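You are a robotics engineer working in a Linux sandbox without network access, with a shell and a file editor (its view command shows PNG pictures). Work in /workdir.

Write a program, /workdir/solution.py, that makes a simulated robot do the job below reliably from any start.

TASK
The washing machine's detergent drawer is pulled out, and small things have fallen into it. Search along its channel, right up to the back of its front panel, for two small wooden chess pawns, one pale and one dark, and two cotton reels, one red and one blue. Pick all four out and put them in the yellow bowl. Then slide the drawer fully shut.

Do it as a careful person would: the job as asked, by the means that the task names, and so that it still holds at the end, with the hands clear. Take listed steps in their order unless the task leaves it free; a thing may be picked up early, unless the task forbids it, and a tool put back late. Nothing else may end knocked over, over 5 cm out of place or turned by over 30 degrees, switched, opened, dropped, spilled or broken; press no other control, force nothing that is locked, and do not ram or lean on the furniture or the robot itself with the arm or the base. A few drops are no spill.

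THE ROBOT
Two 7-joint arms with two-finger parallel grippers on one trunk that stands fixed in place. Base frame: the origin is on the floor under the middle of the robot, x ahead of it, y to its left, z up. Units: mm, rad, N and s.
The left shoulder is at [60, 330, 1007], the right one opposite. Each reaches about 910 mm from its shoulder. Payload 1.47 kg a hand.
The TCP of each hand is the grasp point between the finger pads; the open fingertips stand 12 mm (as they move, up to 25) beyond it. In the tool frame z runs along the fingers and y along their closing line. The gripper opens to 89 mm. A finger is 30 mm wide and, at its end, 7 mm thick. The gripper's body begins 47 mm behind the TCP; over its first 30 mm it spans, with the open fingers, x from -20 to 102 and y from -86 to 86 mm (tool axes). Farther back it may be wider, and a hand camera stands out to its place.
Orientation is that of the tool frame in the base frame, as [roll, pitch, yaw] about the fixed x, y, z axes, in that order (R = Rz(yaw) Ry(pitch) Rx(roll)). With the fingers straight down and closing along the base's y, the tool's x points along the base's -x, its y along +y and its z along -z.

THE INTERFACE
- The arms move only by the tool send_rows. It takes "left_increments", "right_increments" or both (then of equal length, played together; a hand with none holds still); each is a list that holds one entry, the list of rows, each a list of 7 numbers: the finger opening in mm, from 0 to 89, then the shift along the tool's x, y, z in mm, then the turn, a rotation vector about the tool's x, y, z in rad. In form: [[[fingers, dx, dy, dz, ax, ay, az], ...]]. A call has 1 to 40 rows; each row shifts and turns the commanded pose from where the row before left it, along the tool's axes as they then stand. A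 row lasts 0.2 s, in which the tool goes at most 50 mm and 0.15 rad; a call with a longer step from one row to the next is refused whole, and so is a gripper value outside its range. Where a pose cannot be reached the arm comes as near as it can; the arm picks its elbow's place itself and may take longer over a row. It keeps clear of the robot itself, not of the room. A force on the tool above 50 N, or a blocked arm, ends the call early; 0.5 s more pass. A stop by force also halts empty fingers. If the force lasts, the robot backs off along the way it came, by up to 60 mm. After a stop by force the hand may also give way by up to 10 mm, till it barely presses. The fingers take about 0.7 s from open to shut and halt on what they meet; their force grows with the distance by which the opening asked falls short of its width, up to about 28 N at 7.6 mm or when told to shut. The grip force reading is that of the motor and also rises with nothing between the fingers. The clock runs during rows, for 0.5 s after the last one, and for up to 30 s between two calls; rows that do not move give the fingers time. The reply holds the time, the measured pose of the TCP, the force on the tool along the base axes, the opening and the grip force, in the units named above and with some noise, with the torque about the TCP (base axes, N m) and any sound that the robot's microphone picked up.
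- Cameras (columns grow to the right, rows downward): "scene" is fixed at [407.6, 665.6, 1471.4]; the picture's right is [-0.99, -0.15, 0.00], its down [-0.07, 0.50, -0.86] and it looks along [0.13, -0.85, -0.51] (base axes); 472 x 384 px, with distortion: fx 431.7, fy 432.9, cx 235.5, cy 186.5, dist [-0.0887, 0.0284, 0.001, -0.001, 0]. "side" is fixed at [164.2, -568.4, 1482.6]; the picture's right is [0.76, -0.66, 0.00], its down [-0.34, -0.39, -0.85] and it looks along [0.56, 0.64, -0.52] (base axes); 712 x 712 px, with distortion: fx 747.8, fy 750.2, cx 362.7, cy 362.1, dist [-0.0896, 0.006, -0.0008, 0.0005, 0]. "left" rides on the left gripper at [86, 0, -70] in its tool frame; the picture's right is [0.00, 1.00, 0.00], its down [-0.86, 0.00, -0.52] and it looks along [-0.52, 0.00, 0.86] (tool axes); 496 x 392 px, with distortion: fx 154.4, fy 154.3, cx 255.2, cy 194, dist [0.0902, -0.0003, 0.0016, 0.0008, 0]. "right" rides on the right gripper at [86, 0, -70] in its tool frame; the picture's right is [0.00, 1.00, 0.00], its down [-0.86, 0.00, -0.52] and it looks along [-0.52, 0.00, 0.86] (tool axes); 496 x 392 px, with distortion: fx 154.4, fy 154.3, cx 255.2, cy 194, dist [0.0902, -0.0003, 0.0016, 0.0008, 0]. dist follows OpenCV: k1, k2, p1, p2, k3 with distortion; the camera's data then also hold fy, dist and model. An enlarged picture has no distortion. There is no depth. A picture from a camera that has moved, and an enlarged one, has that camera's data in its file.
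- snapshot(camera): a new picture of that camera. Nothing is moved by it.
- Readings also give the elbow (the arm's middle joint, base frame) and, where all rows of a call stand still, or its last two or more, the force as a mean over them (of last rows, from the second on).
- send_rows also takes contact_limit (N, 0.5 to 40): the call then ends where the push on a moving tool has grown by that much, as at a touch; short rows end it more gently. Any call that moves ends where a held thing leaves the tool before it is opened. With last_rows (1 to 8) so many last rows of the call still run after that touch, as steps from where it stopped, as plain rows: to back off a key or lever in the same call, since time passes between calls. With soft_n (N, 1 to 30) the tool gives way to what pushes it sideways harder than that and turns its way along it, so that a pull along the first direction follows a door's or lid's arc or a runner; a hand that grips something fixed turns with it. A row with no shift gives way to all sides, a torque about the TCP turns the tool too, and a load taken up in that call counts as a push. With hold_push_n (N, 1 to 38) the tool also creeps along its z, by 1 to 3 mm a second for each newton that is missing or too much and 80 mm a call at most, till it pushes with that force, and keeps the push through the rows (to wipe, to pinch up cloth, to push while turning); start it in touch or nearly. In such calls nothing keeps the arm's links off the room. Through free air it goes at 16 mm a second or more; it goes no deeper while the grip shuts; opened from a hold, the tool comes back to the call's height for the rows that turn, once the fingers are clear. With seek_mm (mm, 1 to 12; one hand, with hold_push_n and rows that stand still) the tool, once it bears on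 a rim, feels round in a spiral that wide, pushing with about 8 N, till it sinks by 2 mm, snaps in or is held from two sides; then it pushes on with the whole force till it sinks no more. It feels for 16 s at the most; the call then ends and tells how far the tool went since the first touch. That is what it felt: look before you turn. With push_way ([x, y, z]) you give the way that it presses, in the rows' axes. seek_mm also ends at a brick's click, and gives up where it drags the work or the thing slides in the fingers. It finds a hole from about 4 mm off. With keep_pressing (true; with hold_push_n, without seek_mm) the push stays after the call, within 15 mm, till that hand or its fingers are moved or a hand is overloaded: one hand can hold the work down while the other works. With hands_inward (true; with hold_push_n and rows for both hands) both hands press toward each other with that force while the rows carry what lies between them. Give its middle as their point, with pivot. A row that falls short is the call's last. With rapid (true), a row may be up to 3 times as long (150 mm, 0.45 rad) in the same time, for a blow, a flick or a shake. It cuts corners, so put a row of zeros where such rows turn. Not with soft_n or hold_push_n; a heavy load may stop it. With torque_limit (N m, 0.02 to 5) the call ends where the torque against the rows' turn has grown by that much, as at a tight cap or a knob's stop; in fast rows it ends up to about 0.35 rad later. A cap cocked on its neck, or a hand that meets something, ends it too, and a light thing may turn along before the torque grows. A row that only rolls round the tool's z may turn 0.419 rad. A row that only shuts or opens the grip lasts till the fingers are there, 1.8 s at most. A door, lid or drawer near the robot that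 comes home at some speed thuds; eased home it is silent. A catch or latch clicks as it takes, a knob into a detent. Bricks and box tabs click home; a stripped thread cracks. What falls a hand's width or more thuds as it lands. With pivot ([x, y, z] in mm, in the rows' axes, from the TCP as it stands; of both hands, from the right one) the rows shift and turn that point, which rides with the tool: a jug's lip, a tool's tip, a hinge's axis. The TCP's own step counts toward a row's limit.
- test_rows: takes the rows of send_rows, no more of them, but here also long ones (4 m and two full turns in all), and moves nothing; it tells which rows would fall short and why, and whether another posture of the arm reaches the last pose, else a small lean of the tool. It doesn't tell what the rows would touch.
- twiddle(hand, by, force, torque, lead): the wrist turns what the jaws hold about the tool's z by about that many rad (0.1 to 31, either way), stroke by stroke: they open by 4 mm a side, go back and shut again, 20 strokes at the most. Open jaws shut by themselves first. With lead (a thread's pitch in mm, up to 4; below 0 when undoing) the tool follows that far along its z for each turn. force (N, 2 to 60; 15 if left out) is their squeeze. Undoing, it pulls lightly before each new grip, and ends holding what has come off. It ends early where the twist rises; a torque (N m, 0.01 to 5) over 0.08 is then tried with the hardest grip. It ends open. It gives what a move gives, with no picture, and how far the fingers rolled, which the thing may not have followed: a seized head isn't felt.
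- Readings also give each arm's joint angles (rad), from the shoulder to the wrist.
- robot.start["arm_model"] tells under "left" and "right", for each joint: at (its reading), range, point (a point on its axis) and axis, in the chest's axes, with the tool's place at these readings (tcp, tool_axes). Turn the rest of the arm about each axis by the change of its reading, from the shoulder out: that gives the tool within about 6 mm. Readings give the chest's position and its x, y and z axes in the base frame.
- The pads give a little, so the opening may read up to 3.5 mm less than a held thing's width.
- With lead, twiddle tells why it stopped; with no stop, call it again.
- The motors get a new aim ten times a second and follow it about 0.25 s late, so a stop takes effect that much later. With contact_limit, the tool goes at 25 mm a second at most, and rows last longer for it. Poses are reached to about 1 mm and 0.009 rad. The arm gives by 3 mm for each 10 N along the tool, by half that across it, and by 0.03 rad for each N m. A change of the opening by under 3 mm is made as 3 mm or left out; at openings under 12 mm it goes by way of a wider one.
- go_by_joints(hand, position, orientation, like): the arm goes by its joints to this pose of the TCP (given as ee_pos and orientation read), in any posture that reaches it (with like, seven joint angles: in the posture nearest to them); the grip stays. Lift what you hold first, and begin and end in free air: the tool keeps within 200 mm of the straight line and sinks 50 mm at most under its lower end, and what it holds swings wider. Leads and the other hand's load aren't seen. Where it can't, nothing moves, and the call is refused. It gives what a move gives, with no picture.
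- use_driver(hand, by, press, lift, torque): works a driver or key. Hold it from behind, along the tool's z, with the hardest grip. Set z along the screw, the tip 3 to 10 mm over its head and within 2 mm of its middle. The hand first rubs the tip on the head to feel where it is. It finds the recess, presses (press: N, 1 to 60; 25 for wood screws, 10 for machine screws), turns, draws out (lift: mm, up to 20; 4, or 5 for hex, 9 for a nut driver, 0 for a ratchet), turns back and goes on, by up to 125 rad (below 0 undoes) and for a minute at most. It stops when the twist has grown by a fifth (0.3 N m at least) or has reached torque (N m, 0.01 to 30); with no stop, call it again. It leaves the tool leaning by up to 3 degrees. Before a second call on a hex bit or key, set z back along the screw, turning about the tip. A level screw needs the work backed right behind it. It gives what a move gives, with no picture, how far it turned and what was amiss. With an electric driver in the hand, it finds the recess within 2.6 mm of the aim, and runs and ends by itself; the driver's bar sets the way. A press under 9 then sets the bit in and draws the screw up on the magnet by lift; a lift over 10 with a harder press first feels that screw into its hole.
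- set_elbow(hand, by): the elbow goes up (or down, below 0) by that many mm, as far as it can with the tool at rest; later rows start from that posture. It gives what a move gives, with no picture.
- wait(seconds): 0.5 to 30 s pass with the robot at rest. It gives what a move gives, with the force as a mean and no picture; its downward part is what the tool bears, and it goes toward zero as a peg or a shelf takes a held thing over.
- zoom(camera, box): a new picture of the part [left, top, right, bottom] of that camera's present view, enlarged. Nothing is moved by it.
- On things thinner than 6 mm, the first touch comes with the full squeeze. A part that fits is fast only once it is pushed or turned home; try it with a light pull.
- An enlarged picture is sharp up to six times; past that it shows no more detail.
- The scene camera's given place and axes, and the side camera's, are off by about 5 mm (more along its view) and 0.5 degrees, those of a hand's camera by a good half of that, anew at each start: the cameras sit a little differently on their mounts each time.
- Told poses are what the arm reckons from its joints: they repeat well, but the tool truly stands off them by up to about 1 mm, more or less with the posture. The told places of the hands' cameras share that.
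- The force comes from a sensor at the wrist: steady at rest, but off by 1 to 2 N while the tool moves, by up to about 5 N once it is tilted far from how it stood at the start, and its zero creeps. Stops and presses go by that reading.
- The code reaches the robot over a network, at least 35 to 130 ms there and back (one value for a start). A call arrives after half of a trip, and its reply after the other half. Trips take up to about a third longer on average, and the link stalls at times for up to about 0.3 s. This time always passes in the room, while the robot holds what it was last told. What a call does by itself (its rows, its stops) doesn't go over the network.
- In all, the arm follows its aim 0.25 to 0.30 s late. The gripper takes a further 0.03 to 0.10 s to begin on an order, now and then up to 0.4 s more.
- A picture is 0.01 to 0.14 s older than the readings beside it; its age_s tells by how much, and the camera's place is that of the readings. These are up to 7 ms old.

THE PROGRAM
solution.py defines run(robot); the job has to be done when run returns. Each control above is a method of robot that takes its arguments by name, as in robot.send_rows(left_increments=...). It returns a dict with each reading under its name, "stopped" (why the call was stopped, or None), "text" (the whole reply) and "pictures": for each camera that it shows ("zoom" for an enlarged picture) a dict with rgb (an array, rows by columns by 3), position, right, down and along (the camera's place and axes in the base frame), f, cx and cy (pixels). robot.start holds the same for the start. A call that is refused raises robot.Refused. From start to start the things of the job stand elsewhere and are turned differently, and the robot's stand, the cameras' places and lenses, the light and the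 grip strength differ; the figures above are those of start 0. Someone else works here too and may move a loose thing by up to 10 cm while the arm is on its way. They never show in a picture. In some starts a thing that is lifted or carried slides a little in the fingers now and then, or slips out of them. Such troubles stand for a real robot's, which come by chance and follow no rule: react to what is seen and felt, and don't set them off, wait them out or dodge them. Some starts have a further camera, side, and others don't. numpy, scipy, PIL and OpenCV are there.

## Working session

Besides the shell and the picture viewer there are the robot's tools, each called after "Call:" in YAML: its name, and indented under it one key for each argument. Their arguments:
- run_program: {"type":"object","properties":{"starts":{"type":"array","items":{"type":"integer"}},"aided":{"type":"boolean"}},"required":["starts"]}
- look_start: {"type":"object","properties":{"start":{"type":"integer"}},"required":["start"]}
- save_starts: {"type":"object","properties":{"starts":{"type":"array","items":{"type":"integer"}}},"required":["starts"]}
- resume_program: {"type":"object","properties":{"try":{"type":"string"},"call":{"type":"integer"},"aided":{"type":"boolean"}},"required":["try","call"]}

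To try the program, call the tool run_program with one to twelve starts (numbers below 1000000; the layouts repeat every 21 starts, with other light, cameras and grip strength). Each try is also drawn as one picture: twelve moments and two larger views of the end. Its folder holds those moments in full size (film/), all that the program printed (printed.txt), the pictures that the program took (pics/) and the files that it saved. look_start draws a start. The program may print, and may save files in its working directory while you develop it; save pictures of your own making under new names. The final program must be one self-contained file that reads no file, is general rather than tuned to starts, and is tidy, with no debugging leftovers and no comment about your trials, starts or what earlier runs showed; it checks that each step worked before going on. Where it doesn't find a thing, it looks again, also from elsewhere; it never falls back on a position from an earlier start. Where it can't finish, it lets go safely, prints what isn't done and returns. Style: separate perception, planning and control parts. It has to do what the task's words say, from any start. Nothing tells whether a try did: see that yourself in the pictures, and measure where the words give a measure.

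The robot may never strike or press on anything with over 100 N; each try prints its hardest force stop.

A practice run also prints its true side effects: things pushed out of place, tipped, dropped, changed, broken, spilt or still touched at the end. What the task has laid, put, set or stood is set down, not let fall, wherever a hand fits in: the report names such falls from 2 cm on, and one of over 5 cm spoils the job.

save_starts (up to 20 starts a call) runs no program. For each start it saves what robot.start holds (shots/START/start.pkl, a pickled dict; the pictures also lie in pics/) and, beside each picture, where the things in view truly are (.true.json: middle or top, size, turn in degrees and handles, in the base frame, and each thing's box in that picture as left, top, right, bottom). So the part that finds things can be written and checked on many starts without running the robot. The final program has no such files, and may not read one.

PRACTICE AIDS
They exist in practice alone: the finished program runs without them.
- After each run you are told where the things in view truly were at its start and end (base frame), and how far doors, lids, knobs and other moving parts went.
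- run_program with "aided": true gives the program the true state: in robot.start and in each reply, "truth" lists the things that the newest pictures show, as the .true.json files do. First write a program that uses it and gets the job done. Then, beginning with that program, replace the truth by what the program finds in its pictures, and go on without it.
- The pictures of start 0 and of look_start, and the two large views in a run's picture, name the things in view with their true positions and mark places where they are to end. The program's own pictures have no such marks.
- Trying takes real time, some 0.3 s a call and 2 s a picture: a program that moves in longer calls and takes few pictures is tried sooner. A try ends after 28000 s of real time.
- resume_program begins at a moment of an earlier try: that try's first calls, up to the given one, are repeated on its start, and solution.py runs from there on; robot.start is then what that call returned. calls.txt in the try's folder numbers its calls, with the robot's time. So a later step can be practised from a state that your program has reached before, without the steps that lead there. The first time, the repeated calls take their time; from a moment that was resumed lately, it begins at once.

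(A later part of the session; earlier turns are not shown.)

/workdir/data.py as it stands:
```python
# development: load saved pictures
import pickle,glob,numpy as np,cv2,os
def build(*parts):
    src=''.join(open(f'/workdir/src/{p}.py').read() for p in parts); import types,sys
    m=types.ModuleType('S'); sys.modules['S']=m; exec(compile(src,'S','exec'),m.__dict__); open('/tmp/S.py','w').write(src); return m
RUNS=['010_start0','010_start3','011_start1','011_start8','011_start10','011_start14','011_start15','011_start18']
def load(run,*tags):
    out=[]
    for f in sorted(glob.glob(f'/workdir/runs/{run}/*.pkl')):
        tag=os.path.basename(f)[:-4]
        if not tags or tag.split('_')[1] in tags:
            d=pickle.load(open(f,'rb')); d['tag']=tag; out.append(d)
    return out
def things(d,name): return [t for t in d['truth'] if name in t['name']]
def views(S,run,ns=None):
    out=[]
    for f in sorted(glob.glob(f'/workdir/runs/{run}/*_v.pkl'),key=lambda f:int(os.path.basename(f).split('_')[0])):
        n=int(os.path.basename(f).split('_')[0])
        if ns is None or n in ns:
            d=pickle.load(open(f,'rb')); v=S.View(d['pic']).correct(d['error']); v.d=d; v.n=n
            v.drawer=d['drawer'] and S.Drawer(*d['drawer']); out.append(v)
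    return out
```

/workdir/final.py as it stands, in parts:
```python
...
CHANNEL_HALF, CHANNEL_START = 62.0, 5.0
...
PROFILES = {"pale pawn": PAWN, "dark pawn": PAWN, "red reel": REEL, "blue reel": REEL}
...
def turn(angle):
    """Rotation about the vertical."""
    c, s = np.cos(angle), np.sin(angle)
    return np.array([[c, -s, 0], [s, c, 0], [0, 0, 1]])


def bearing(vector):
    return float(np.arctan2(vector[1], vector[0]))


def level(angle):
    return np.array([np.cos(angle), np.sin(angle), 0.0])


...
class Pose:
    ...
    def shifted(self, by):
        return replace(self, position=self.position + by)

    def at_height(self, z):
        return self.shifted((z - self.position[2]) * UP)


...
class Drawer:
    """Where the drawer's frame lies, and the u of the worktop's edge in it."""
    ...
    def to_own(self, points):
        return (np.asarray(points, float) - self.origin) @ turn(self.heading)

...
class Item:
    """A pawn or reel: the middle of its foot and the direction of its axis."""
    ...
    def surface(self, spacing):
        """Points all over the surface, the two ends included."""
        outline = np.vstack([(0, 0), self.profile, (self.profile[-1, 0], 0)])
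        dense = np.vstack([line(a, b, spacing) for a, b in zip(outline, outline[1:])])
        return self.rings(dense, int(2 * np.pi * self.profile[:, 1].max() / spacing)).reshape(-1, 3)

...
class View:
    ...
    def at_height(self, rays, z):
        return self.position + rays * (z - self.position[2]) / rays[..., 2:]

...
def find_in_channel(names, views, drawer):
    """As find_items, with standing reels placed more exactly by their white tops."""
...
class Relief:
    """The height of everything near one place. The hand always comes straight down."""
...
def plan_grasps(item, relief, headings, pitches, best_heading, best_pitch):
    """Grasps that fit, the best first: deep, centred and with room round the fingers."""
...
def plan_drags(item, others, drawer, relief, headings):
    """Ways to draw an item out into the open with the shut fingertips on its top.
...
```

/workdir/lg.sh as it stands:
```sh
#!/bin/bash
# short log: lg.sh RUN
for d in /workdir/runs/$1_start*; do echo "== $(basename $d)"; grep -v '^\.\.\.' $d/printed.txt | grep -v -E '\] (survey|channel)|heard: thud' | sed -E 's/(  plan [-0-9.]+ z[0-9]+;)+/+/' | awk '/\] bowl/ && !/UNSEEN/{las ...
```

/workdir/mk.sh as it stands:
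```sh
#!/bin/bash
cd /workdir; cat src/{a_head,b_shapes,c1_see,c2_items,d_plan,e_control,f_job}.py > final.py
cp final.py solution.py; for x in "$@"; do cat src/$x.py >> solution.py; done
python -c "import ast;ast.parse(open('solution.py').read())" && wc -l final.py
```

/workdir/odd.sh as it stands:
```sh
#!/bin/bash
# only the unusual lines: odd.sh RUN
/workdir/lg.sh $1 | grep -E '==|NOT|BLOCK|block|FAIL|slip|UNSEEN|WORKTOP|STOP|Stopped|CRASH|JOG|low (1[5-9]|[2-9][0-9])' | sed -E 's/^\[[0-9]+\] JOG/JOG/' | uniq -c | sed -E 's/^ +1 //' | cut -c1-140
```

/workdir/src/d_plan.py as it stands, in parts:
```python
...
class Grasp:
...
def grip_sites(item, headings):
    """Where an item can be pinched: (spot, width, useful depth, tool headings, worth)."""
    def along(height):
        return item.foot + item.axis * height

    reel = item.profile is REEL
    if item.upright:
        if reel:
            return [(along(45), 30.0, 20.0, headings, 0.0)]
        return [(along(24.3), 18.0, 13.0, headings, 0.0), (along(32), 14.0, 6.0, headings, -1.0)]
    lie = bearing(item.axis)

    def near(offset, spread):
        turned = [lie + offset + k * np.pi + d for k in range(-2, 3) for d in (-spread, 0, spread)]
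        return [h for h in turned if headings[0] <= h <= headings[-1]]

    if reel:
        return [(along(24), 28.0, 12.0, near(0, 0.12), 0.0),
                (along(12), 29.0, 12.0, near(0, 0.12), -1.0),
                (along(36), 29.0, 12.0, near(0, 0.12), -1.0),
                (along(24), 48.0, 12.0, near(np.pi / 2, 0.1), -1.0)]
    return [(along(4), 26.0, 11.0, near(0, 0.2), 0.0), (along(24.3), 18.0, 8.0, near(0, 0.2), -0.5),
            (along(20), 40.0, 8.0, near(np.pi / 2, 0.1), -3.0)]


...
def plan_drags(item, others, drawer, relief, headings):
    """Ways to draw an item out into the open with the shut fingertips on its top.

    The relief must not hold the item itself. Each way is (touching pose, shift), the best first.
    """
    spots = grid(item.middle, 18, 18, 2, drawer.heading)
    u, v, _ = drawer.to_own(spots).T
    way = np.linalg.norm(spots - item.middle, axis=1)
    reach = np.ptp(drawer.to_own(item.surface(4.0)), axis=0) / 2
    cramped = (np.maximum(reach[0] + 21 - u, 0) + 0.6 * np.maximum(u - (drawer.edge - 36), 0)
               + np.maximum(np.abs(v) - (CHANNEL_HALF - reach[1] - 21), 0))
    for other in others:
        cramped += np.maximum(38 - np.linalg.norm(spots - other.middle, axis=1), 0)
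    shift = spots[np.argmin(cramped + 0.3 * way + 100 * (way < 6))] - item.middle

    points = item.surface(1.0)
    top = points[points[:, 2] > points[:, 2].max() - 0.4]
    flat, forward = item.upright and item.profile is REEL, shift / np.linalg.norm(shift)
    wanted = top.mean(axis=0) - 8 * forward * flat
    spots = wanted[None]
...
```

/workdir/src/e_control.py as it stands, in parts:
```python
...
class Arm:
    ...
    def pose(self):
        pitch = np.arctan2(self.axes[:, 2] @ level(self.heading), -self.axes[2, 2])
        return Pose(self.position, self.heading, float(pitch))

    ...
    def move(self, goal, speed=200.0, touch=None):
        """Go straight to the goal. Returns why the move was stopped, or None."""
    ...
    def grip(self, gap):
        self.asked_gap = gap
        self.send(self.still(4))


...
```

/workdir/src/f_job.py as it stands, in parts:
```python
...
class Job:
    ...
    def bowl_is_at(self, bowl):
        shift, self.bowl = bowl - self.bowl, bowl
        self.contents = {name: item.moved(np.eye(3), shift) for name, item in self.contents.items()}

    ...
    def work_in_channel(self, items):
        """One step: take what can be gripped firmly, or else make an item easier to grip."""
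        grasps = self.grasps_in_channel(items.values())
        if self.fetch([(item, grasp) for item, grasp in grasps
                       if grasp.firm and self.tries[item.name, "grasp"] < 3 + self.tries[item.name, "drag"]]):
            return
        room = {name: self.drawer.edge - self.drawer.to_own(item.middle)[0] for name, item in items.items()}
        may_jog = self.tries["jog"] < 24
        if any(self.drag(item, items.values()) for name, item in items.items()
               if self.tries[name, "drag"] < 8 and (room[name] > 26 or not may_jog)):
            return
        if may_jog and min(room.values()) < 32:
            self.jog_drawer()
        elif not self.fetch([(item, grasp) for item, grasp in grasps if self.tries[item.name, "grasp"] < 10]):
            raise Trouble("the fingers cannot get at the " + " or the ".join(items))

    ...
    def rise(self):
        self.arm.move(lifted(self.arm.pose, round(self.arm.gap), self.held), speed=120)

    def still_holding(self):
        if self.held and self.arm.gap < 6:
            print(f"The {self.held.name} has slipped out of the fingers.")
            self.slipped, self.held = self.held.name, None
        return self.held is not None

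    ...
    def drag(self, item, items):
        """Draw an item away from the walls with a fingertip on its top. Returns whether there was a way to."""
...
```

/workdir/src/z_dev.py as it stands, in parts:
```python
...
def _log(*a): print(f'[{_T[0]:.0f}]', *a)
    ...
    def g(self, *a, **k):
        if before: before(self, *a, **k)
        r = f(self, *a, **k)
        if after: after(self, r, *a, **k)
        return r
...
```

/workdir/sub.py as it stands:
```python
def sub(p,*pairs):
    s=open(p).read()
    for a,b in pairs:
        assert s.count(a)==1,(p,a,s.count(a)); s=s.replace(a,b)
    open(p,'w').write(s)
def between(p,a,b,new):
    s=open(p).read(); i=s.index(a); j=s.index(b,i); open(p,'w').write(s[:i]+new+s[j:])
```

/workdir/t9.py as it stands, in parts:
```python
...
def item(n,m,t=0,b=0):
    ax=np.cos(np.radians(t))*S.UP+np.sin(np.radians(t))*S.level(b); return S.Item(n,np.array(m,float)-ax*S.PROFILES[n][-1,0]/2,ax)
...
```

```bash
cd /workdir && ./odd.sh 026; grep -v '^\.\.\.' runs/026_start53/printed.txt | tail -8 | cut -c1-200; grep -v '^\.\.\.' runs/026_start56/printed.txt | grep -E 'set|bowl [0-9]' | cut -c1-150; grep -h 'shut gap' runs/02[1-6]_*/printed.txt | awk '{printf "%s ", $4}'
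```

```text
== 026_start34
== 026_start37
== 026_start38
== 026_start40
[163] PICK FAILED red reel h-38 p15 c3.0 w30.0 b9.0 36.8
      4 JOG
== 026_start41
== 026_start43
[173] PICK FAILED blue reel h38 p15 c3.0 w30.0 b10.5 36.9
== 026_start45
== 026_start50
[301]   blocked at [414, 19, 957] 16
[301]   set [414, 19, 957] low 16.2 p0.71 h-0.49 17.2 [ 0.6  0.1 -0.3]
== 026_start52
== 026_start53
[217]   STOP stopped in row 12 (right hand): the force on the tool passed its limit at 50 N (the readings are from after the stop); the comm
== 026_start56
[63] PICK FAILED blue reel h38 p15 c3.0 w30.0 b10.5 36.7
      5 JOG
== 026_start57
[227] channel 26 112.3 pale[28,-36,780]t0
[243] pick pale pawn h22 p0 c2.0 w18.0 b9.0 16.8
[257]   set [310, -44, 945] low 5.7 p0.20 h0.48 16.8 [0.2 0.5 0.6]
[265] bowl 29 [321, -14, 910] dark[333,-35,937]t0 red[328,-1,947]t7 blue[299,-3,944]t6 pale[312,-36,940]t15 
[274]   unwind [-0.1, 0.0, 0.8, 1.6, -0.0, 1.5, -1.9] -> [0.2, 0.0, 0.4, 1.6, -0.0, 1.5, -1.9] 
[283] channel 33 112.3 
[309]   shut gap -0.0 True
Done: both pawns and both reels are in the bowl, and the drawer is shut.
[104]   set [370, -147, 940] low -3.6 p0.00 h-0.88 29.2 [0.3 0.  0.1]
[112] bowl 14 [355, -162, 910] red[365,-140,941]t0 
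[156]   set [370, -184, 940] low 0.3 p0.20 h-0.87 16.7 [0.2 0.3 0.1]
[165] bowl 19 [355, -162, 910] red[365,-140,941]t0 dark[371,-181,940]t23 
[232]   set [342, -186, 938] low -0.6 p0.01 h0.48 16.7 [0.7 0.4 0.4]
[240] bowl 26 [354, -162, 910] red[365,-140,941]t0 dark[371,-182,940]t21 pale[343,-183,937]t0 
[498]   set [333, -147, 942] low -1.1 p0.20 h0.03 29.5 [ 1.1 -0.1  0.6]
[506] bowl 41 [347, -159, 910] red[358,-138,941]t0 dark[362,-179,940]t17 pale[336,-182,937]t0 blue[329,-158,942]t60 
1.7 0.9 1.0 0.9 0.9 1.9 1.8 1.1 1.3 0.9 1.3 1.0 1.2 0.7 1.6 0.9 0.8 1.1 1.5 1.0 1.7 1.6 0.4 1.4 0.6 1.1 -0.0 2.2 2.2 1.3 
```

```bash
cd /workdir && grep -v '^\.\.\.' runs/026_start53/printed.txt | head -22 | cut -c1-200; awk '$2>195 && $2<228' runs/026_start53/calls.txt | grep -v test_rows | tr '\n' ';'; ls runs/026_start53/film
```

```text
[2] survey 1 [336.0, -58.0, 0.0]
[5] survey 2 [653.0, -89.0, 910.0]
[30]   unwind [1.3, 0.0, -0.6, 1.6, 0.0, 1.5, -1.9] -> [1.3, 0.0, -0.6, 1.6, 0.0, 1.5, -1.9] REFUSED
[34] right drawer [366.2 -63.5] -2.9 112.3 cal [ 1.6  2.6  2.4 -0.5 -1.3 -0.3]
[42] channel 9 112.3 pale[19,-45,780]t0 red[87,-21,784]t0 blue[74,30,784]t0 dark[32,25,780]t0
[62] pick dark pawn h0 p5 c4.0 w18.0 b12.0 16.8
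[77]   set [337, -36, 937] low -0.6 p0.00 h-0.87 16.8 [0.3 0.  0.5]
[86] bowl 12 [322, -14, 910] dark[336,-34,937]t0 
[92] channel 14 112.3 pale[19,-45,780]t0 red[87,-21,784]t0 blue[74,30,784]t0
[111] pick red reel h0 p25 c3.0 w30.0 b15.0 29.6
[124]   set [335, 4, 944] low -0.1 p0.11 h0.48 29.6 [ 0.6 -0.1  0.4]
[132] bowl 17 [321, -14, 910] dark[336,-34,937]t0 red[330,0,941]t0 
[140]   unwind [0.0, 0.0, 0.6, 1.6, -0.0, 1.5, -1.9] -> [0.0, 0.0, 0.6, 1.6, -0.0, 1.5, -1.9] REFUSED
[144] channel 19 112.3 pale[19,-45,780]t0 blue[74,30,784]t0
[164] pick blue reel h38 p15 c3.0 w30.0 b9.0 29.6
[178]   set [300, -1, 946] low 4.0 p0.21 h0.03 29.6 [ 0.9 -0.2  0.7]
[186] bowl 22 [322, -14, 910] dark[335,-34,937]t0 red[329,-1,947]t8 blue[300,-3,942]t6 
[195]   unwind [2.6, -0.7, -1.3, 1.6, -0.7, 1.7, -1.4] -> [1.1, 0.0, -0.4, 1.6, 0.0, 1.5, -1.9] 
[199] channel 24 112.3 pale[19,-45,780]t0
[217]   STOP stopped in row 12 (right hand): the force on the tool passed its limit at 50 N (the readings are from after the stop); the command 0.0
[221] drag pale pawn
[227] channel 26 112.3 pale[28,-36,780]t0
106 196.7 s send_rows;107 196.8 s zoom;108 199.4 s send_rows;109 199.5 s zoom;111 202.3 s send_rows;112 205.6 s send_rows;113 206.8 s send_rows;114 210.5 s send_rows;115 213.2 s send_rows;116 214.5 s send_rows;117 217.3 s send_rows;118 220.8 s send_rows;119 223.9 s send_rows;120 224.0 s zoom;121 226.6 s send_rows;122 226.7 s zoom;00_0s.png
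01_23s.png
02_42s.png
03_62s.png
04_84s.png
05_105s.png
06_132s.png
07_158s.png
08_192s.png
09_227s.png
10_272s.png
11_315s.png
```

```bash
cd /workdir && cat > solution.py <<'E'
import numpy as np
from scipy.spatial.transform import Rotation as R
def show(r): print(r['time'],r['right_ee_pos'],r['right_orientation'],r['right_contact_force'],r['right_joint angles'],(r.get('stopped') or '')[:60])
def run(robot):
    r=robot.start; show(r)
    A=R.from_euler('xyz',r['right_orientation']).as_matrix()
    d=R.from_euler('z',np.radians(-2.9)).apply([14,16,0])/14
    for k in range(4):
        r=robot.send_rows(right_increments=[[[0,*(d@A).tolist(),0,0,0]]*4],contact_limit=10); show(r)
E
```

```text
(no output)
```

Call:
resume_program:
  try: "026_start53"
  call: 116

```text
start 53: the program ran to its end; ended at 221 s after 4 calls; force stops 0; side effects: chess pawn is still touched; picture: runs/027_start53/film.png
truly, at the start (base frame, mm): chess pawn middle [354.0, -110.0, 780.0], turned -16.0 degrees; cereal bowl middle [657.0, -94.0, 940.0], turned -69.0 degrees; chess pawn middle [370.0, -40.0, 780.0], turned -93.0 degrees; cotton reel middle [423.0, -89.0, 784.0], turned 17.0 degrees; cotton reel middle [413.0, -38.0, 784.0], turned -93.0 degrees; detergent drawer middle [367.0, -63.0, 780.0], slid to 130.0 (shut 0.0, open 130.0)
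truly, at the end (base frame, mm): chess pawn middle [369.0, -93.0, 780.0], turned -14.0 degrees; cereal bowl middle [657.0, -94.0, 940.0], turned -69.0 degrees; chess pawn middle [670.0, -115.0, 937.0], turned -138.0 degrees; cotton reel middle [667.0, -80.0, 941.0], turned 48.0 degrees; cotton reel middle [636.0, -82.0, 942.0], turned -122.0 degrees; detergent drawer middle [368.0, -63.0, 780.0], slid to 129.6 (shut 0.0, open 130.0); washing machine delay button middle [438.0, -257.0, 752.0], slid to -0.0 (shut 0.0, open 2.0); washing machine speed button middle [434.0, -322.0, 752.0], slid to -0.0 (shut 0.0, open 2.0); washing machine start button middle [431.0, -387.0, 752.0], slid to -0.0 (shut 0.0, open 2.0); washer door middle [440.0, -279.0, 490.0], turned to 0.0 degrees (shut 0.0, open 125.0); washing machine programme dial middle [418.0, -498.0, 776.0], turned to 0.0 degrees (shut 0.0, open 315.0)
truly, parts that move: detergent drawer slides from 0 (shut) to 130 (open) mm: 130 at the start, 129.6 to 130 on the way, 129.6 at the end; washing machine delay button slides from 0 (shut) to 2 (open) mm: -0 at the start, -0 to -0 on the way, -0 at the end; washing machine speed button slides from 0 (shut) to 2 (open) mm: -0 at the start, -0 to -0 on the way, -0 at the end; washing machine start button slides from 0 (shut) to 2 (open) mm: -0 at the start, -0 to -0 on the way, -0 at the end; washing machine programme dial turns from 0 (shut) to 315 (open) degrees: 0 at the start, 0 to 0 on the way, 0 at the end; washer door turns from 0 (shut) to 125 (open) degrees: 0 at the start, 0 to 0 on the way, 0 at the end; kitchen tap lever turns from 0 (shut) to 28 (open) degrees: -0 at the start, -0 to -0 on the way, -0 at the end
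214.5 [362.1, -108.2, 823.8] [3.136, -0.004, -2.935] [1.0, -0.1, 2.9] [1.063, -0.065, -0.435, 2.573, -0.037, 0.628, -2.691] 
216.7 [366.5, -103.1, 823.8] [3.136, -0.004, -2.935] [-0.1, -0.9, 5.3] [1.065, -0.042, -0.433, 2.55, -0.017, 0.632, -2.7] 
218.2 [371.0, -99.3, 823.7] [3.138, -0.005, -2.934] [-0.2, -1.2, 5.6] [1.066, -0.021, -0.431, 2.527, -0.005, 0.637, -2.71] 
219.7 [374.9, -95.3, 823.8] [3.138, -0.005, -2.935] [0.3, -1.4, 5.4] [1.066, -0.002, -0.429, 2.508, 0.009, 0.641, -2.717] 
221.1 [379.4, -89.9, 823.9] [3.136, -0.005, -2.934] [-1.2, -0.9, 6.8] [1.068, 0.019, -0.424, 2.484, 0.024, 0.642, -2.724]
```

```bash
cd /workdir && cat > solution.py <<'E'
def run(robot):
    r=robot.start; print(r['time'],r['right_ee_pos'],r['right_orientation'],r['right_contact_force'],r['right_joint angles'],r['stopped'])
E
```

```text
(no output)
```

Call:
resume_program:
  try: "026_start53"
  call: 117

```text
start 53: the program ran to its end; ended at 217 s after 0 calls; force stops 1, the hardest at 50 N; side effects: none; picture: runs/028_start53/film.png
truly, at the start (base frame, mm): chess pawn middle [354.0, -110.0, 780.0], turned -16.0 degrees; cereal bowl middle [657.0, -94.0, 940.0], turned -69.0 degrees; chess pawn middle [370.0, -40.0, 780.0], turned -93.0 degrees; cotton reel middle [423.0, -89.0, 784.0], turned 17.0 degrees; cotton reel middle [413.0, -38.0, 784.0], turned -93.0 degrees; detergent drawer middle [367.0, -63.0, 780.0], slid to 130.0 (shut 0.0, open 130.0)
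truly, at the end (base frame, mm): chess pawn middle [363.0, -101.0, 780.0], turned -16.0 degrees; cereal bowl middle [657.0, -94.0, 940.0], turned -69.0 degrees; chess pawn middle [670.0, -115.0, 937.0], turned -138.0 degrees; cotton reel middle [667.0, -80.0, 941.0], turned 48.0 degrees; cotton reel middle [636.0, -82.0, 942.0], turned -122.0 degrees; detergent drawer middle [368.0, -63.0, 780.0], slid to 129.8 (shut 0.0, open 130.0); washing machine delay button middle [438.0, -257.0, 752.0], slid to -0.0 (shut 0.0, open 2.0); washing machine speed button middle [434.0, -322.0, 752.0], slid to -0.0 (shut 0.0, open 2.0); washing machine start button middle [431.0, -387.0, 752.0], slid to -0.0 (shut 0.0, open 2.0); washer door middle [440.0, -279.0, 490.0], turned to 0.0 degrees (shut 0.0, open 125.0); washing machine programme dial middle [418.0, -498.0, 776.0], turned to 0.0 degrees (shut 0.0, open 315.0)
truly, parts that move: detergent drawer slides from 0 (shut) to 130 (open) mm: 130 at the start, 129.8 to 130 on the way, 129.8 at the end; washing machine delay button slides from 0 (shut) to 2 (open) mm: -0 at the start, -0 to -0 on the way, -0 at the end; washing machine speed button slides from 0 (shut) to 2 (open) mm: -0 at the start, -0 to -0 on the way, -0 at the end; washing machine start button slides from 0 (shut) to 2 (open) mm: -0 at the start, -0 to -0 on the way, -0 at the end; washer door turns from 0 (shut) to 125 (open) degrees: 0 at the start, 0 to 0 on the way, 0 at the end; washing machine programme dial turns from 0 (shut) to 315 (open) degrees: 0 at the start, 0 to 0 on the way, 0 at the end
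217.3 [372.9, -97.8, 823.8] [-3.135, -0.003, -2.936] [0.0, 0.2, 0.3] [1.066, -0.012, -0.426, 2.515, -0.016, 0.644, -2.695] stopped in row 12 (right hand): the force on the tool passed its limit at 50 N (the readings are from after the stop); the commanded pose is now the measured one
```

```bash
cd /workdir && cat > src/z_fault.py <<'E'

# ---- injected faults (development only) ----
_P = [0]; _RNG = [None]
def _drop(j):
    j.arm.grip(j.arm.gap + 12); j.arm.grip(0.0); _log('  INJECTED DROP')
_pick = Job.pick
def _fpick(j, item, grasp):
    if _RNG[0] is None: _RNG[0] = np.random.default_rng(int(abs(j.bowl[0] * 1000)))
    r = _pick(j, item, grasp)
    if not r: return r
    _P[0] += 1; rng = _RNG[0]
    if _P[0] in (1, 4):
        j.arm.move(replace(j.arm.pose.at_height(grasp.pose.position[2] + rng.uniform(70, 170)), pitch=grasp.pose.pitch + rng.uniform(0, 0.3)))
        _drop(j); j.rise(); return j.still_holding()
    if _P[0] == 3:
        j.bowl_is_at(j.bowl + 85 * level(rng.uniform(1.5, 4.8))); _log('  INJECTED BOWL SHIFT')
    if _P[0] == 6:
        a = j.arm; u = j.drawer.to_own(a.position)[0]
        a.move(a.pose.shifted((rng.uniform(125, 185) - u) * level(j.drawer.heading)), speed=100); _drop(j); return j.still_holding()
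    return r
Job.pick = _fpick
E
./mk.sh z_dev z_fault
```

```text
1373 final.py
```

Call:
run_program:
  starts: [21,25,34,43]

```text
start 21: the program ran to its end; ended at 708 s after 460 calls; force stops 0; side effects: none; picture: runs/029_start21/film.png
truly, at the start (base frame, mm): chess pawn middle [443.0, -27.0, 780.0], turned -121.0 degrees; cereal bowl middle [791.0, 4.0, 940.0], turned -159.0 degrees; chess pawn middle [454.0, 22.0, 780.0], turned -178.0 degrees; cotton reel middle [498.0, -34.0, 784.0], turned -96.0 degrees; cotton reel middle [505.0, 26.0, 784.0], turned -96.0 degrees; detergent drawer middle [458.0, 3.0, 780.0], slid to 130.0 (shut 0.0, open 130.0)
truly, at the end (base frame, mm): chess pawn middle [808.0, -15.0, 940.0], turned -126.0 degrees; cereal bowl middle [788.0, 3.0, 940.0], turned -157.0 degrees; chess pawn middle [777.0, -22.0, 927.0], turned -154.0 degrees; cotton reel middle [807.0, 17.0, 941.0], turned -75.0 degrees; cotton reel middle [767.0, 15.0, 934.0], turned -46.0 degrees; detergent drawer middle [587.0, -11.0, 780.0], slid to -0.0 (shut 0.0, open 130.0); washing machine delay button middle [517.0, -195.0, 752.0], slid to -0.0 (shut 0.0, open 2.0); washing machine speed button middle [510.0, -260.0, 752.0], slid to -0.0 (shut 0.0, open 2.0); washing machine start button middle [503.0, -324.0, 752.0], slid to -0.0 (shut 0.0, open 2.0)
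truly, parts that move: detergent drawer slides from 0 (shut) to 130 (open) mm: 130 at the start, -0 to 130 on the way, -0 at the end; washing machine delay button slides from 0 (shut) to 2 (open) mm: -0 at the start, -0 to -0 on the way, -0 at the end; washing machine speed button slides from 0 (shut) to 2 (open) mm: -0 at the start, -0 to -0 on the way, -0 at the end; washing machine start button slides from 0 (shut) to 2 (open) mm: -0 at the start, -0 to -0 on the way, -0 at the end; washer door turns from 0 (shut) to 125 (open) degrees: 0 at the start, 0 to 0 on the way, 0 at the end; washing machine programme dial turns from 0 (shut) to 315 (open) degrees: 0 at the start, 0 to 0 on the way, 0 at the end; kitchen tap lever turns from 0 (shut) to 28 (open) degrees: -0 at the start, -0 to -0 on the way, -0 at the end; tap spout turns from 0 (shut) to 85 (open) degrees: 0 at the start, 0 to 0 on the way, 0 at the end
............................................................................................................................................................................................................................................................................................................................................................................................................................................................................................................................................................................................................................................................................................................................................................................................................................................................................................................................................................................................................................................................................................................................................................................................................................................................................................................................................................................................................................................................................................................................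.......................................................................................................................................................................................................................................................................................................................................................................................................................................................................................................................................................................................................................................................................................................................................................................................................................................................................................................................................................................................................................................................................

start 25: the program ran to its end; ended at 850 s after 457 calls; force stops 0; side effects: none; picture: runs/029_start25/film.png
truly, at the start (base frame, mm): chess pawn middle [343.0, 104.0, 780.0], turned -85.0 degrees; cereal bowl middle [584.0, 105.0, 940.0], turned -86.0 degrees; chess pawn middle [339.0, 154.0, 780.0], turned -85.0 degrees; cotton reel middle [386.0, 103.0, 784.0], turned -85.0 degrees; cotton reel middle [381.0, 163.0, 784.0], turned -85.0 degrees; detergent drawer middle [339.0, 131.0, 780.0], slid to 130.0 (shut 0.0, open 130.0)
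truly, at the end (base frame, mm): chess pawn middle [572.0, 84.0, 937.0], turned -124.0 degrees; cereal bowl middle [584.0, 105.0, 940.0], turned -86.0 degrees; chess pawn middle [598.0, 86.0, 937.0], turned -66.0 degrees; cotton reel middle [562.0, 116.0, 938.0], turned 81.0 degrees; cotton reel middle [603.0, 117.0, 941.0], turned -83.0 degrees; detergent drawer middle [469.0, 142.0, 780.0], slid to -0.0 (shut 0.0, open 130.0); washing machine delay button middle [435.0, -52.0, 752.0], slid to -0.0 (shut 0.0, open 2.0); washing machine speed button middle [440.0, -116.0, 752.0], slid to -0.0 (shut 0.0, open 2.0); washing machine start button middle [445.0, -181.0, 752.0], slid to -0.0 (shut 0.0, open 2.0); laundry capsule middle [528.0, -470.0, 944.0], turned -85.0 degrees; laundry capsule middle [532.0, -520.0, 944.0], turned -85.0 degrees; laundry capsule middle [528.0, -470.0, 924.0], turned -85.0 degrees; laundry capsule tub middle [553.0, -493.0, 952.0], turned -85.0 degrees
truly, parts that move: detergent drawer slides from 0 (shut) to 130 (open) mm: 130 at the start, -0 to 130 on the way, -0 at the end; washing machine delay button slides from 0 (shut) to 2 (open) mm: -0 at the start, -0 to -0 on the way, -0 at the end; washing machine speed button slides from 0 (shut) to 2 (open) mm: -0 at the start, -0 to -0 on the way, -0 at the end; washer door turns from 0 (shut) to 125 (open) degrees: 0 at the start, 0 to 0 on the way, 0 at the end; washing machine programme dial turns from 0 (shut) to 315 (open) degrees: 0 at the start, 0 to 0 on the way, 0 at the end; kitchen tap lever turns from 0 (shut) to 28 (open) degrees: -0 at the start, -0 to -0 on the way, -0 at the end; tap spout turns from 0 (shut) to 85 (open) degrees: 0 at the start, 0 to 0 on the way, 0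 at the end; washing machine start button slides from 0 (shut) to 2 (open) mm: -0 at the start, -0 to -0 on the way, -0 at the end
.............................................................................................................................................................................................................................................................................................................................................................................................................................................................................................................................................................................................................................................................................................................................................................................................................................................................................................................................................................................................................................................................................................................................................................................................................................................................................................................................................................................................................................................................................................................................................................................................................................................................................................................................................................................................................................................................................................................................................................................................................................................................................................................................................................................................................................................................................................................................................................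......................................................................................................................................................................................................................................

start 34: the program ran to its end; ended at 665 s after 360 calls; force stops 0; side effects: none; picture: runs/029_start34/film.png
truly, at the start (base frame, mm): chess pawn middle [333.0, -70.0, 780.0], turned -86.0 degrees; cereal bowl middle [618.0, -175.0, 940.0], turned -124.0 degrees; chess pawn middle [341.0, -1.0, 780.0], turned 13.0 degrees; cotton reel middle [376.0, -72.0, 784.0], turned -86.0 degrees; cotton reel middle [388.0, -17.0, 784.0], turned -68.0 degrees; detergent drawer middle [330.0, -43.0, 780.0], slid to 130.0 (shut 0.0, open 130.0)
truly, at the end (base frame, mm): chess pawn middle [603.0, -194.0, 927.0], turned 3.0 degrees; cereal bowl middle [615.0, -176.0, 940.0], turned -123.0 degrees; chess pawn middle [626.0, -198.0, 937.0], turned 14.0 degrees; cotton reel middle [591.0, -161.0, 936.0], turned -22.0 degrees; cotton reel middle [632.0, -160.0, 941.0], turned -117.0 degrees; detergent drawer middle [460.0, -34.0, 780.0], slid to -0.0 (shut 0.0, open 130.0); washing machine delay button middle [422.0, -227.0, 752.0], slid to -0.0 (shut 0.0, open 2.0); washing machine speed button middle [427.0, -292.0, 752.0], slid to -0.0 (shut 0.0, open 2.0); washing machine start button middle [431.0, -357.0, 752.0], slid to -0.0 (shut 0.0, open 2.0)
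truly, parts that move: detergent drawer slides from 0 (shut) to 130 (open) mm: 130 at the start, -0 to 130 on the way, -0 at the end; washing machine delay button slides from 0 (shut) to 2 (open) mm: -0 at the start, -0 to -0 on the way, -0 at the end; washing machine speed button slides from 0 (shut) to 2 (open) mm: -0 at the start, -0 to -0 on the way, -0 at the end; washing machine start button slides from 0 (shut) to 2 (open) mm: -0 at the start, -0 to -0 on the way, -0 at the end; washing machine programme dial turns from 0 (shut) to 315 (open) degrees: 0 at the start, 0 to 0 on the way, 0 at the end; washer door turns from 0 (shut) to 125 (open) degrees: 0 at the start, 0 to 0 on the way, 0 at the end
..................................................................................................................................................................................................................................................................................................................................................................................................................................................................................................................................................................................................................................................................................................................................................................................................................................................................................................................................................................................................................................................................................................................................................................................................................................................................................................................................................................................................................................................................................................................................................................................................................................................................................................................................................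.................................................................................................................................................................................................................................................................................................................................................................................................................................................................................................................................................................................................................................................................................................................................................................................................................................................

start 43: the program ran to its end; ended at 800 s after 479 calls; force stops 0; side effects: chess pawn was dropped, not set down; chess pawn was dropped, not set down; chess pawn was let fall 13 cm into its place; chess pawn was let fall 14 cm into its place; picture: runs/029_start43/film.png
truly, at the start (base frame, mm): chess pawn middle [336.0, 112.0, 780.0], turned -91.0 degrees; cereal bowl middle [855.0, 100.0, 940.0], turned 142.0 degrees; chess pawn middle [335.0, 185.0, 780.0], turned 112.0 degrees; cotton reel middle [378.0, 106.0, 784.0], turned -91.0 degrees; cotton reel middle [379.0, 166.0, 784.0], turned -91.0 degrees; detergent drawer middle [335.0, 139.0, 780.0], slid to 130.0 (shut 0.0, open 130.0); washing machine delay button middle [412.0, -52.0, 752.0], slid to -0.0 (shut 0.0, open 2.0); washing machine speed button middle [411.0, -117.0, 752.0], slid to -0.0 (shut 0.0, open 2.0); washing machine start button middle [410.0, -182.0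, 752.0], slid to -0.0 (shut 0.0, open 2.0)
truly, at the end (base frame, mm): chess pawn middle [383.0, 162.0, 770.0], turned -115.0 degrees; cereal bowl middle [855.0, 100.0, 940.0], turned 142.0 degrees; chess pawn middle [346.0, 138.0, 770.0], turned -46.0 degrees; cotton reel middle [590.0, 137.0, 934.0], turned -74.0 degrees; cotton reel middle [876.0, 110.0, 941.0], turned -161.0 degrees; detergent drawer middle [335.0, 139.0, 780.0], slid to 129.9 (shut 0.0, open 130.0); washing machine delay button middle [412.0, -52.0, 752.0], slid to -0.0 (shut 0.0, open 2.0); washing machine speed button middle [411.0, -117.0, 752.0], slid to -0.0 (shut 0.0, open 2.0); laundry capsule middle [464.0, -478.0, 944.0], turned -91.0 degrees; laundry capsule middle [464.0, -528.0, 944.0], turned -91.0 degrees; laundry capsule middle [464.0, -478.0, 924.0], turned -91.0 degrees; fabric softener bottle middle [602.0, -460.0, 1045.0], turned -101.0 degrees; laundry capsule tub middle [487.0, -503.0, 952.0], turned -91.0 degrees; washing machine start button middle [410.0, -182.0, 752.0], slid to -0.0 (shut 0.0, open 2.0); laundry capsule middle [510.0, -479.0, 924.0], turned -91.0 degrees; laundry capsule middle [510.0, -529.0, 924.0], turned -91.0 degrees
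truly, parts that move: detergent drawer slides from 0 (shut) to 130 (open) mm: 130 at the start, 129.9 to 130 on the way, 129.9 at the end; washing machine delay button slides from 0 (shut) to 2 (open) mm: -0 at the start, -0 to -0 on the way, -0 at the end; washing machine speed button slides from 0 (shut) to 2 (open) mm: -0 at the start, -0 to -0 on the way, -0 at the end; washing machine start button slides from 0 (shut) to 2 (open) mm: -0 at the start, -0 to -0 on the way, -0 at the end; washer door turns from 0 (shut) to 125 (open) degrees: 0 at the start, 0 to 0 on the way, 0 at the end; washing machine programme dial turns from 0 (shut) to 315 (open) degrees: 0 at the start, 0 to 0 on the way, 0 at the end; kitchen tap lever turns from 0 (shut) to 28 (open) degrees: -0 at the start, -0 to -0 on the way, -0 at the end; tap spout turns from 0 (shut) to 85 (open) degrees: 0 at the start, 0 to 0 on the way, 0 at the end
......................................................................................................................................................................................................................................................................................................................................................................................................................................................................................................................................................................................................................................................................................................................................................................................................................................................................................................................................................................................................................................................................................................................................................................................................................................................................................................................................................................................................................................................................................................................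.............................................................................................................................................................................................................................................................................................................................................................................................................................................................................................................................................................................................................................................................................................................................................................................................................................................................................................................................................................................................................................................................................
```

```bash
cd /workdir && grep -v '^\.\.\.' runs/029_start43/printed.txt | grep -v -E 'unwind|thud|survey|slipped' | cut -c1-135 | tail -n +3
```

```text
[59] pick pale pawn h0 p10 c4.0 w18.0 b12.0 16.7
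[64]   INJECTED DROP
[71] channel 11 112.8 pale[52,24,770]t101 blue[76,30,784]t0 red[74,-30,784]t0 dark[29,50,780]t0
[90] pick blue reel h38 p15 c3.0 w30.0 b9.0 29.4
[109]   set [566, -12, 944] low -0.4 p0.61 h-0.38 29.4 [0.3 0.5 0.5]
[117] bowl 14 [551, -28, 910] blue[572,-17,941]t0 
[131] channel 16 112.8 pale[46,28,770]t101 red[74,-30,784]t0 dark[29,50,780]t0
[151] pick red reel h-38 p15 c3.0 w30.0 b10.5 29.4
[151]   INJECTED BOWL SHIFT
[157]   STOP stopped in row 15 (left hand): the held thing left the tool; the commanded pose is now the measured one 0.0
[174] channel 20 112.8 pale[46,27,770]t101 dark[28,50,780]t0
[197] bowl 28 [550, -28, 910] blue[572,-17,941]t0 
[207] WORKTOP 32 red[257,4,925]t90
[221] PICK FAILED red reel h2 p7 c4.0 w28.0 b11.3 36.9
[231] channel 36 112.8 pale[46,27,770]t101 dark[28,49,780]t0
[252] drag pale pawn
[262] channel 40 112.8 pale[50,27,770]t101 dark[28,50,780]t0
[284] drag pale pawn
[294] channel 44 112.8 pale[51,26,770]t101 dark[28,50,780]t0
[315] drag pale pawn
[325] channel 48 112.8 pale[52,27,770]t101 dark[28,50,780]t0
[347] drag pale pawn
[357] channel 52 112.8 pale[52,26,770]t101 dark[28,50,780]t0
[380] drag pale pawn
[390] channel 56 112.8 pale[52,28,770]t101 dark[28,50,780]t0
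[414] drag pale pawn
[424] channel 60 112.8 pale[53,29,770]t101 dark[28,50,780]t0
[447] drag pale pawn
[462] channel 64 112.8 pale[56,30,770]t101 dark[28,50,780]t0
[485] drag pale pawn
[495] channel 68 112.8 pale[54,35,770]t101 dark[28,50,780]t0
[522] drag dark pawn
[539] channel 72 112.8 pale[58,32,770]t101 dark[33,34,780]t0
[559] pick dark pawn h-30 p-5 c2.0 w18.0 b8.1 16.7
[564]   INJECTED DROP
[577] channel 76 112.8 pale[78,25,770]t101 dark[13,9,770]t101
[601] drag dark pawn
[610] channel 80 112.8 pale[78,25,770]t101 dark[20,6,770]t101
[633] drag dark pawn
[642] channel 84 112.8 pale[78,25,770]t101 dark[24,5,770]t101
[665] drag dark pawn
[675] channel 88 112.8 pale[79,26,770]t101 dark[27,4,770]t101
[697] drag dark pawn
[707] channel 92 112.8 pale[78,26,770]t101 dark[31,4,770]t101
[727] drag dark pawn
[736] channel 96 112.8 pale[78,26,770]t101 dark[31,4,770]t101
[759] drag dark pawn
[768] channel 100 112.8 pale[78,26,770]t101 dark[40,1,770]t101
[790] drag dark pawn
[800] channel 104 112.8 pale[78,26,770]t101 dark[42,0,770]t101
Stopped, because the fingers cannot get at the pale pawn or the dark pawn. Not done: the pale pawn is not in the bowl; the dark pawn is
```

```bash
cd /workdir && cat > t10.py <<'E'
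from data import *
import sys
S=build('a_head','b_shapes','c1_see','c2_items','d_plan')
out=[]
for n in (36,76,104):
    V=views(S,'029_start43',[n-4,n-3,n-2,n-1]); D=V[0].drawer; bowl=V[0].d['bowl']
    I=S.find_in_channel(['pale pawn','dark pawn'],V,D)
    out.append({k:(D.to_own(i.foot),S.turn(-D.heading)@i.axis) for k,i in I.items()})
    for k,i in I.items():
        G=S.plan_grasps(i,S.Relief(i.middle,D,bowl,I.values()),D.heading+np.radians(np.arange(-90,91,7.5)),np.radians(np.arange(-10,46,5)),D.heading,0.3)
        print(n,k,np.round(D.to_own(i.middle)),round(np.degrees(S.bearing(i.axis)-D.heading)),len(G),[(g.width,g.clearance,round(g.bite,1),round(g.pose.heading,1),round(g.pose.pitch,1)) for g in G[:1]])
pickle.dump(out,open('/tmp/lying.pkl','wb'))
E
python t10.py | sed 's/np.float64//g'; cat > t11.py <<'E'
from data import *
from multiprocessing import Pool
cv2.setNumThreads(1)
S=build('a_head','b_shapes','c1_see','c2_items','d_plan')
D=S.Drawer(np.zeros(3),0.0,112.5); bowl=np.array([500.,0,910])
def lying(name,u,v,b):
    P=S.PROFILES[name]; lean=S.PAWN_LYING if P is S.PAWN else np.pi/2
    ax=np.cos(lean)*S.UP+np.sin(lean)*S.level(b); low=np.min(P[:,0]*ax[2]-P[:,1]*abs(np.sin(lean)))
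    f=np.array([u,v,0.])-ax*P[-1,0]/2; return S.Item(name,np.append(f[:2],760-low),ax)
def one(a):
    i=lying(*a); p=i.surface(3)
    if p[:,0].min()<5 or np.abs(p[:,1]).max()>62: return ' '
    G=S.plan_grasps(i,S.Relief(i.middle,D,bowl,[i]),np.radians(np.arange(-90,91,7.5)),np.radians(np.arange(-10,46,5)),0.,0.3)[:15]
    return 'F' if any(g.firm and g.width<35 for g in G) else 'E' if any(g.firm for g in G) else 'm' if G else '.'
if __name__=='__main__':
  with Pool() as P:
    for name,bs in (('pale pawn',range(0,360,20)),('red reel',range(0,180,20))):
        print(name)
        for u in (22,35,50,65,80):
            print(u,' | '.join(''.join(P.map(one,[(name,u,v,np.radians(b)) for b in bs])) for v in (0,12,24,36,46)))
E
OMP_NUM_THREADS=1 python t11.py
```

```text
36 pale pawn [ 46.  27. 770.] 63 0 []
36 dark pawn [ 28.  49. 780.] 1 16 [(14.0, 2.0, (4.0), (-1.2), (0.0))]
76 pale pawn [ 78.  25. 770.] 94 0 []
76 dark pawn [ 13.   9. 770.] -100 0 []
104 pale pawn [ 78.  26. 770.] 95 0 []
104 dark pawn [ 42.   0. 770.] -114 0 []
pale pawn
22     ...F   F...    |     ...F   m...    |     ...F   ....    |     ...m   ....    |        .          
35 FFF...mFFFFFm...FF | FFF...mFFFFFm...FF | mF....mFFmm.....FF | ......mF........m. | ...    ...        
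50 FFFm..FFFFFFF..mFF | FFFm..FFFFFFF..mFF | mFFm..FFFmFF...mFm | ..mm..Fm.......... | ...    ...        
65 FFFF..mmFFFmm..FFF | FFFF..mmFFFmm..mFF | mFFF...mmmmmm...mm | .mFF......mmm..... | ...    ...        
80 FFF....mmmmm....FF | FFFm...mmmmm....mF | mFFm.....mmm...... | .mFm......mm...... | ..m    ...        
red reel
22           |           |           |           |          
35 FFmmEEmmF | FFmmEEmmF | mm.m...mm | ..      . | .        
50 FFFEEEEFF | FFFEEEEFF | mFF....mm | ..      . | .        
65 FFFEEEEFF | FFFmmEEFF | mFF...m.. | ..      . | .        
80 FFmmEEmmF | FFm..Em.m | mFm...m.. | ..      . | .        
```

```bash
cd /workdir && python - <<'E'
from sub import *
sub('src/d_plan.py',
('(along(20), 40.0, 8.0, near(np.pi / 2, 0.1), -3.0)','(along(19), 42.5, 8.0, near(np.pi / 2, 0.1), -2.0)'),
('''    cramped = (np.maximum(reach[0] + 21 - u, 0) + 0.6 * np.maximum(u - (drawer.edge - 36), 0)
               + np.maximum(np.abs(v) - (CHANNEL_HALF - reach[1] - 21), 0))
''','''    room = 21 if item.upright else 32
    cramped = (np.maximum(reach[0] + room - u, 0) + 0.6 * np.maximum(u - (drawer.edge - 15 - room), 0)
               + np.maximum(np.abs(v) - (CHANNEL_HALF - reach[1] - room), 0))
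'''))
sub('src/f_job.py',
('''        if any(self.drag(item, items.values()) for name, item in items.items()
               if''','''        if any(self.drag(items[name], items.values())
               for name in sorted(items, key=lambda name: self.tries[name, "drag"])
               if'''))
E
OMP_NUM_THREADS=1 python t11.py | head -6; for s in 21 25 34; do echo == $s; grep -v '^\.\.\.' runs/029_start$s/printed.txt | grep -v -E 'unwind|thud|survey|slipped|bowl [0-9]|drawer|shut' | awk '/channel/{c=$0; next} /pick|PICK|drag|JOG/{n=($2=="PICK")?$4:$3; n=substr(n,1,4); m=""; if(n && match(c, n"\\[[^ ]*")) m=substr(c,RSTART,RLENGTH); $1=""; printf "%s %s;", $0, m; next} /set/{match($0,/low [-0-9.]+/); printf " %s;\n", substr($0,RSTART,RLENGTH); next} {$1=""; printf "%s;", substr($0,1,50)}'; done
```

```text
pale pawn
22     EE.F   F.EE    |     Em.F   m.mm    |     ...F   ....    |     ...m   ....    |        .          
35 FFFEEEEFFFFFEEEEFF | FFFEEEmFFFFFEmmmFF | mF.m..mFFmm.....FF | ......mF........m. | ...    ...        
50 FFFEEEFFFFFFFEEEFF | FFFEmEFFFFFFFmEEFF | mFFm..FFFmFF...mFm | ..mm..Fm.......... | ...    ...        
65 FFFFEEEmFFFmEEEFFF | FFFFmEEmFFFmmmEEFF | mFFF..mmmmmmm..mmm | .mFF......mmm..... | ...    ...        
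80 FFFmmmmmmmmmmmmmFF | FFFm.mmmmmmm..mmmF | mFFm.....mmm...... | .mFm......mm...... | ..m    ...        
== 21
 pick dark pawn h0 p0 c4.0 w18.0 b11.3 17.7 dark[25,21,780]t0; INJECTED DROP; pick pale pawn h0 p0 c4.0 w18.0 b9.0 17.7 pale[18,-29,780]t0; low 1.9;
 pick red reel h-38 p15 c3.0 w30.0 b9.0 29.1 red[74,-30,784]t0; INJECTED BOWL SHIFT; low -0.1;
 pick blue reel h38 p15 c3.0 w30.0 b7.5 29.1 blue[76,31,784]t0; INJECTED DROP; drag dark pawn dark[51,-46,770]t101; drag dark pawn dark[51,-41,770]t101; drag dark pawn dark[53,-34,770]t101; drag dark pawn dark[54,-31,770]t101; pick dark pawn h-10 p10 c4.0 w26.0 b8.7 26.0 dark[56,-23,770]t101; low 12.0;
 JOG ; JOG ; JOG ; drag blue reel blue[77,-10,775]t90; pick blue reel h8 p20 c3.0 w48.0 b6.6 48.0 blue[76,-7,775]t90; INJECTED DROP; WORKTOP 75 blue[145,-2,925]t90; pick blue reel h8 p0 c4.0 w48.0 b12.0 48.0 ; blocked at [331, 50, 953] 18; low 18.2;
== 25
 pick pale pawn h0 p10 c4.0 w18.0 b12.6 16.8 pale[31,-24,780]t0; INJECTED DROP; pick dark pawn h0 p0 c3.0 w18.0 b9.0 16.8 dark[32,25,780]t0; low 0.1;
 PICK FAILED pale pawn h22 p15 c3.0 w18.0 b9.6 26.1 pale[51,-3,780]t0; pick blue reel h38 p15 c3.0 w30.0 b9.0 29.6 blue[74,30,784]t0; INJECTED BOWL SHIFT; low -0.8;
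 pick red reel h-38 p25 c2.0 w30.0 b9.6 29.6 red[82,-31,784]t0; INJECTED DROP; pick pale pawn h38 p0 c4.0 w18.0 b9.0 17.1 pale[35,-35,780]t0; low 1.5;
 JOG ; JOG ; JOG ; JOG ; JOG ; drag red reel red[79,24,775]t90; drag red reel red[79,24,775]t90; drag red reel red[78,24,775]t90; drag red reel red[78,24,775]t90; drag red reel red[78,24,775]t90; drag red reel red[78,23,775]t90; drag red reel red[78,23,775]t90; drag red reel red[78,24,775]t90; pick red reel h-0 p15 c2.0 w28.0 b4.1 26.4 red[78,23,775]t90; INJECTED DROP; WORKTOP 75 red[142,24,925]t90; pick red reel h-0 p7 c4.0 w28.0 b11.3 26.4 ; low 13.3;
== 34
 pick pale pawn h0 p15 c4.0 w18.0 b10.8 16.8 pale[31,-25,780]t0; INJECTED DROP; pick blue reel h0 p25 c4.0 w30.0 b12.0 29.6 blue[89,24,784]t0; low -0.7;
 pick dark pawn h-60 p0 c2.0 w18.0 b9.0 17.2 dark[43,43,780]t0; INJECTED BOWL SHIFT; low -0.3;
 pick red reel h-38 p15 c3.0 w30.0 b9.0 29.6 red[76,-30,784]t0; INJECTED DROP; drag pale pawn pale[31,-46,770]t101; drag pale pawn pale[36,-34,770]t101; drag pale pawn pale[38,-31,770]t101; drag pale pawn pale[39,-28,770]t101; pick pale pawn h-25 p-5 c2.0 w26.0 b6.5 26.0 pale[41,-26,770]t101; low 3.1;
 JOG ; JOG ; JOG ; drag red reel red[61,14,775]t90; pick red reel h-18 p5 c2.0 w48.0 b6.7 48.0 red[55,11,775]t90; INJECTED DROP; WORKTOP 63 red[151,76,925]t90; pick red reel h-20 p0 c4.0 w48.0 b12.0 48.0 ; blocked at [281, -133, 954] 21; low 20.9;
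```

```bash
cd /workdir && grep -E 'drag red|channel' runs/029_start25/printed.txt | grep -B1 'drag red' | head -4; T=$(grep 'drag red' runs/029_start25/printed.txt | head -1 | tr -dc 0-9); awk -v T=$T '$2>T-25 && $2<T+1' runs/029_start25/calls.txt | tr '\n' ';'; cat > t10.py <<'E'
from data import *
import sys
S=build('a_head','b_shapes','c1_see','c2_items','d_plan')
n=int(sys.argv[1]); V=views(S,'029_start25',[n-2,n-1]); D=V[0].drawer; bowl=V[0].d['bowl']
i=S.find_in_channel(['red reel'],V,D)['red reel']; print(np.round(D.to_own(i.middle)),np.degrees(S.bearing(i.axis)-D.heading))
p,s=S.plan_drags(i,[],D,S.Relief(i.middle,D,bowl,[]),D.heading+np.radians(np.arange(-90,91,15)))[0]; print(np.round(D.to_own(p.position)),p.heading-D.heading,p.pitch,s)
E
python t10.py $(grep -E 'drag red|channel' runs/029_start25/printed.txt | grep -B1 'drag red' | head -1 | awk '{print $3}')
```

```text
[495] channel 47 112.7 red[79,24,775]t90
[515] drag red reel
[521] channel 49 112.7 red[79,24,775]t90
[542] drag red reel
257 490.3 s go_by_joints;258 492.1 s send_rows;259 492.1 s zoom;260 494.7 s send_rows;261 494.8 s zoom;262 495.4 s test_rows;263 497.6 s send_rows;264 500.8 s send_rows;265 502.0 s send_rows;266 505.6 s send_rows;267 508.6 s send_rows;268 509.7 s send_rows;269 511.5 s send_rows;270 515.1 s send_rows;[ 79.  24. 775.] 0.23309646302648043
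[ 82.  24. 818.] 0.0 0.45 [-13.13353833 -11.11351299   0.        ]
```

```bash
cd /workdir && cat > solution.py <<'E'
import numpy as np
from scipy.spatial.transform import Rotation as R
def show(r): print(r['time'],r['left_ee_pos'],r['left_contact_force'],(r.get('stopped') or '')[:60],[t['centre'] for t in r.get('truth',[]) if 'reel' in t['name']])
def run(robot):
    r=robot.start; show(r)
    A=R.from_euler('xyz',r['left_orientation']).as_matrix()
    d=np.array([-13.1,-11.1,0])/11
    for k in range(4):
        r=robot.send_rows(left_increments=[[[0,*(d@A).tolist(),0,0,0]]*3],contact_limit=20); show(r)
E
```

```text
(no output)
```

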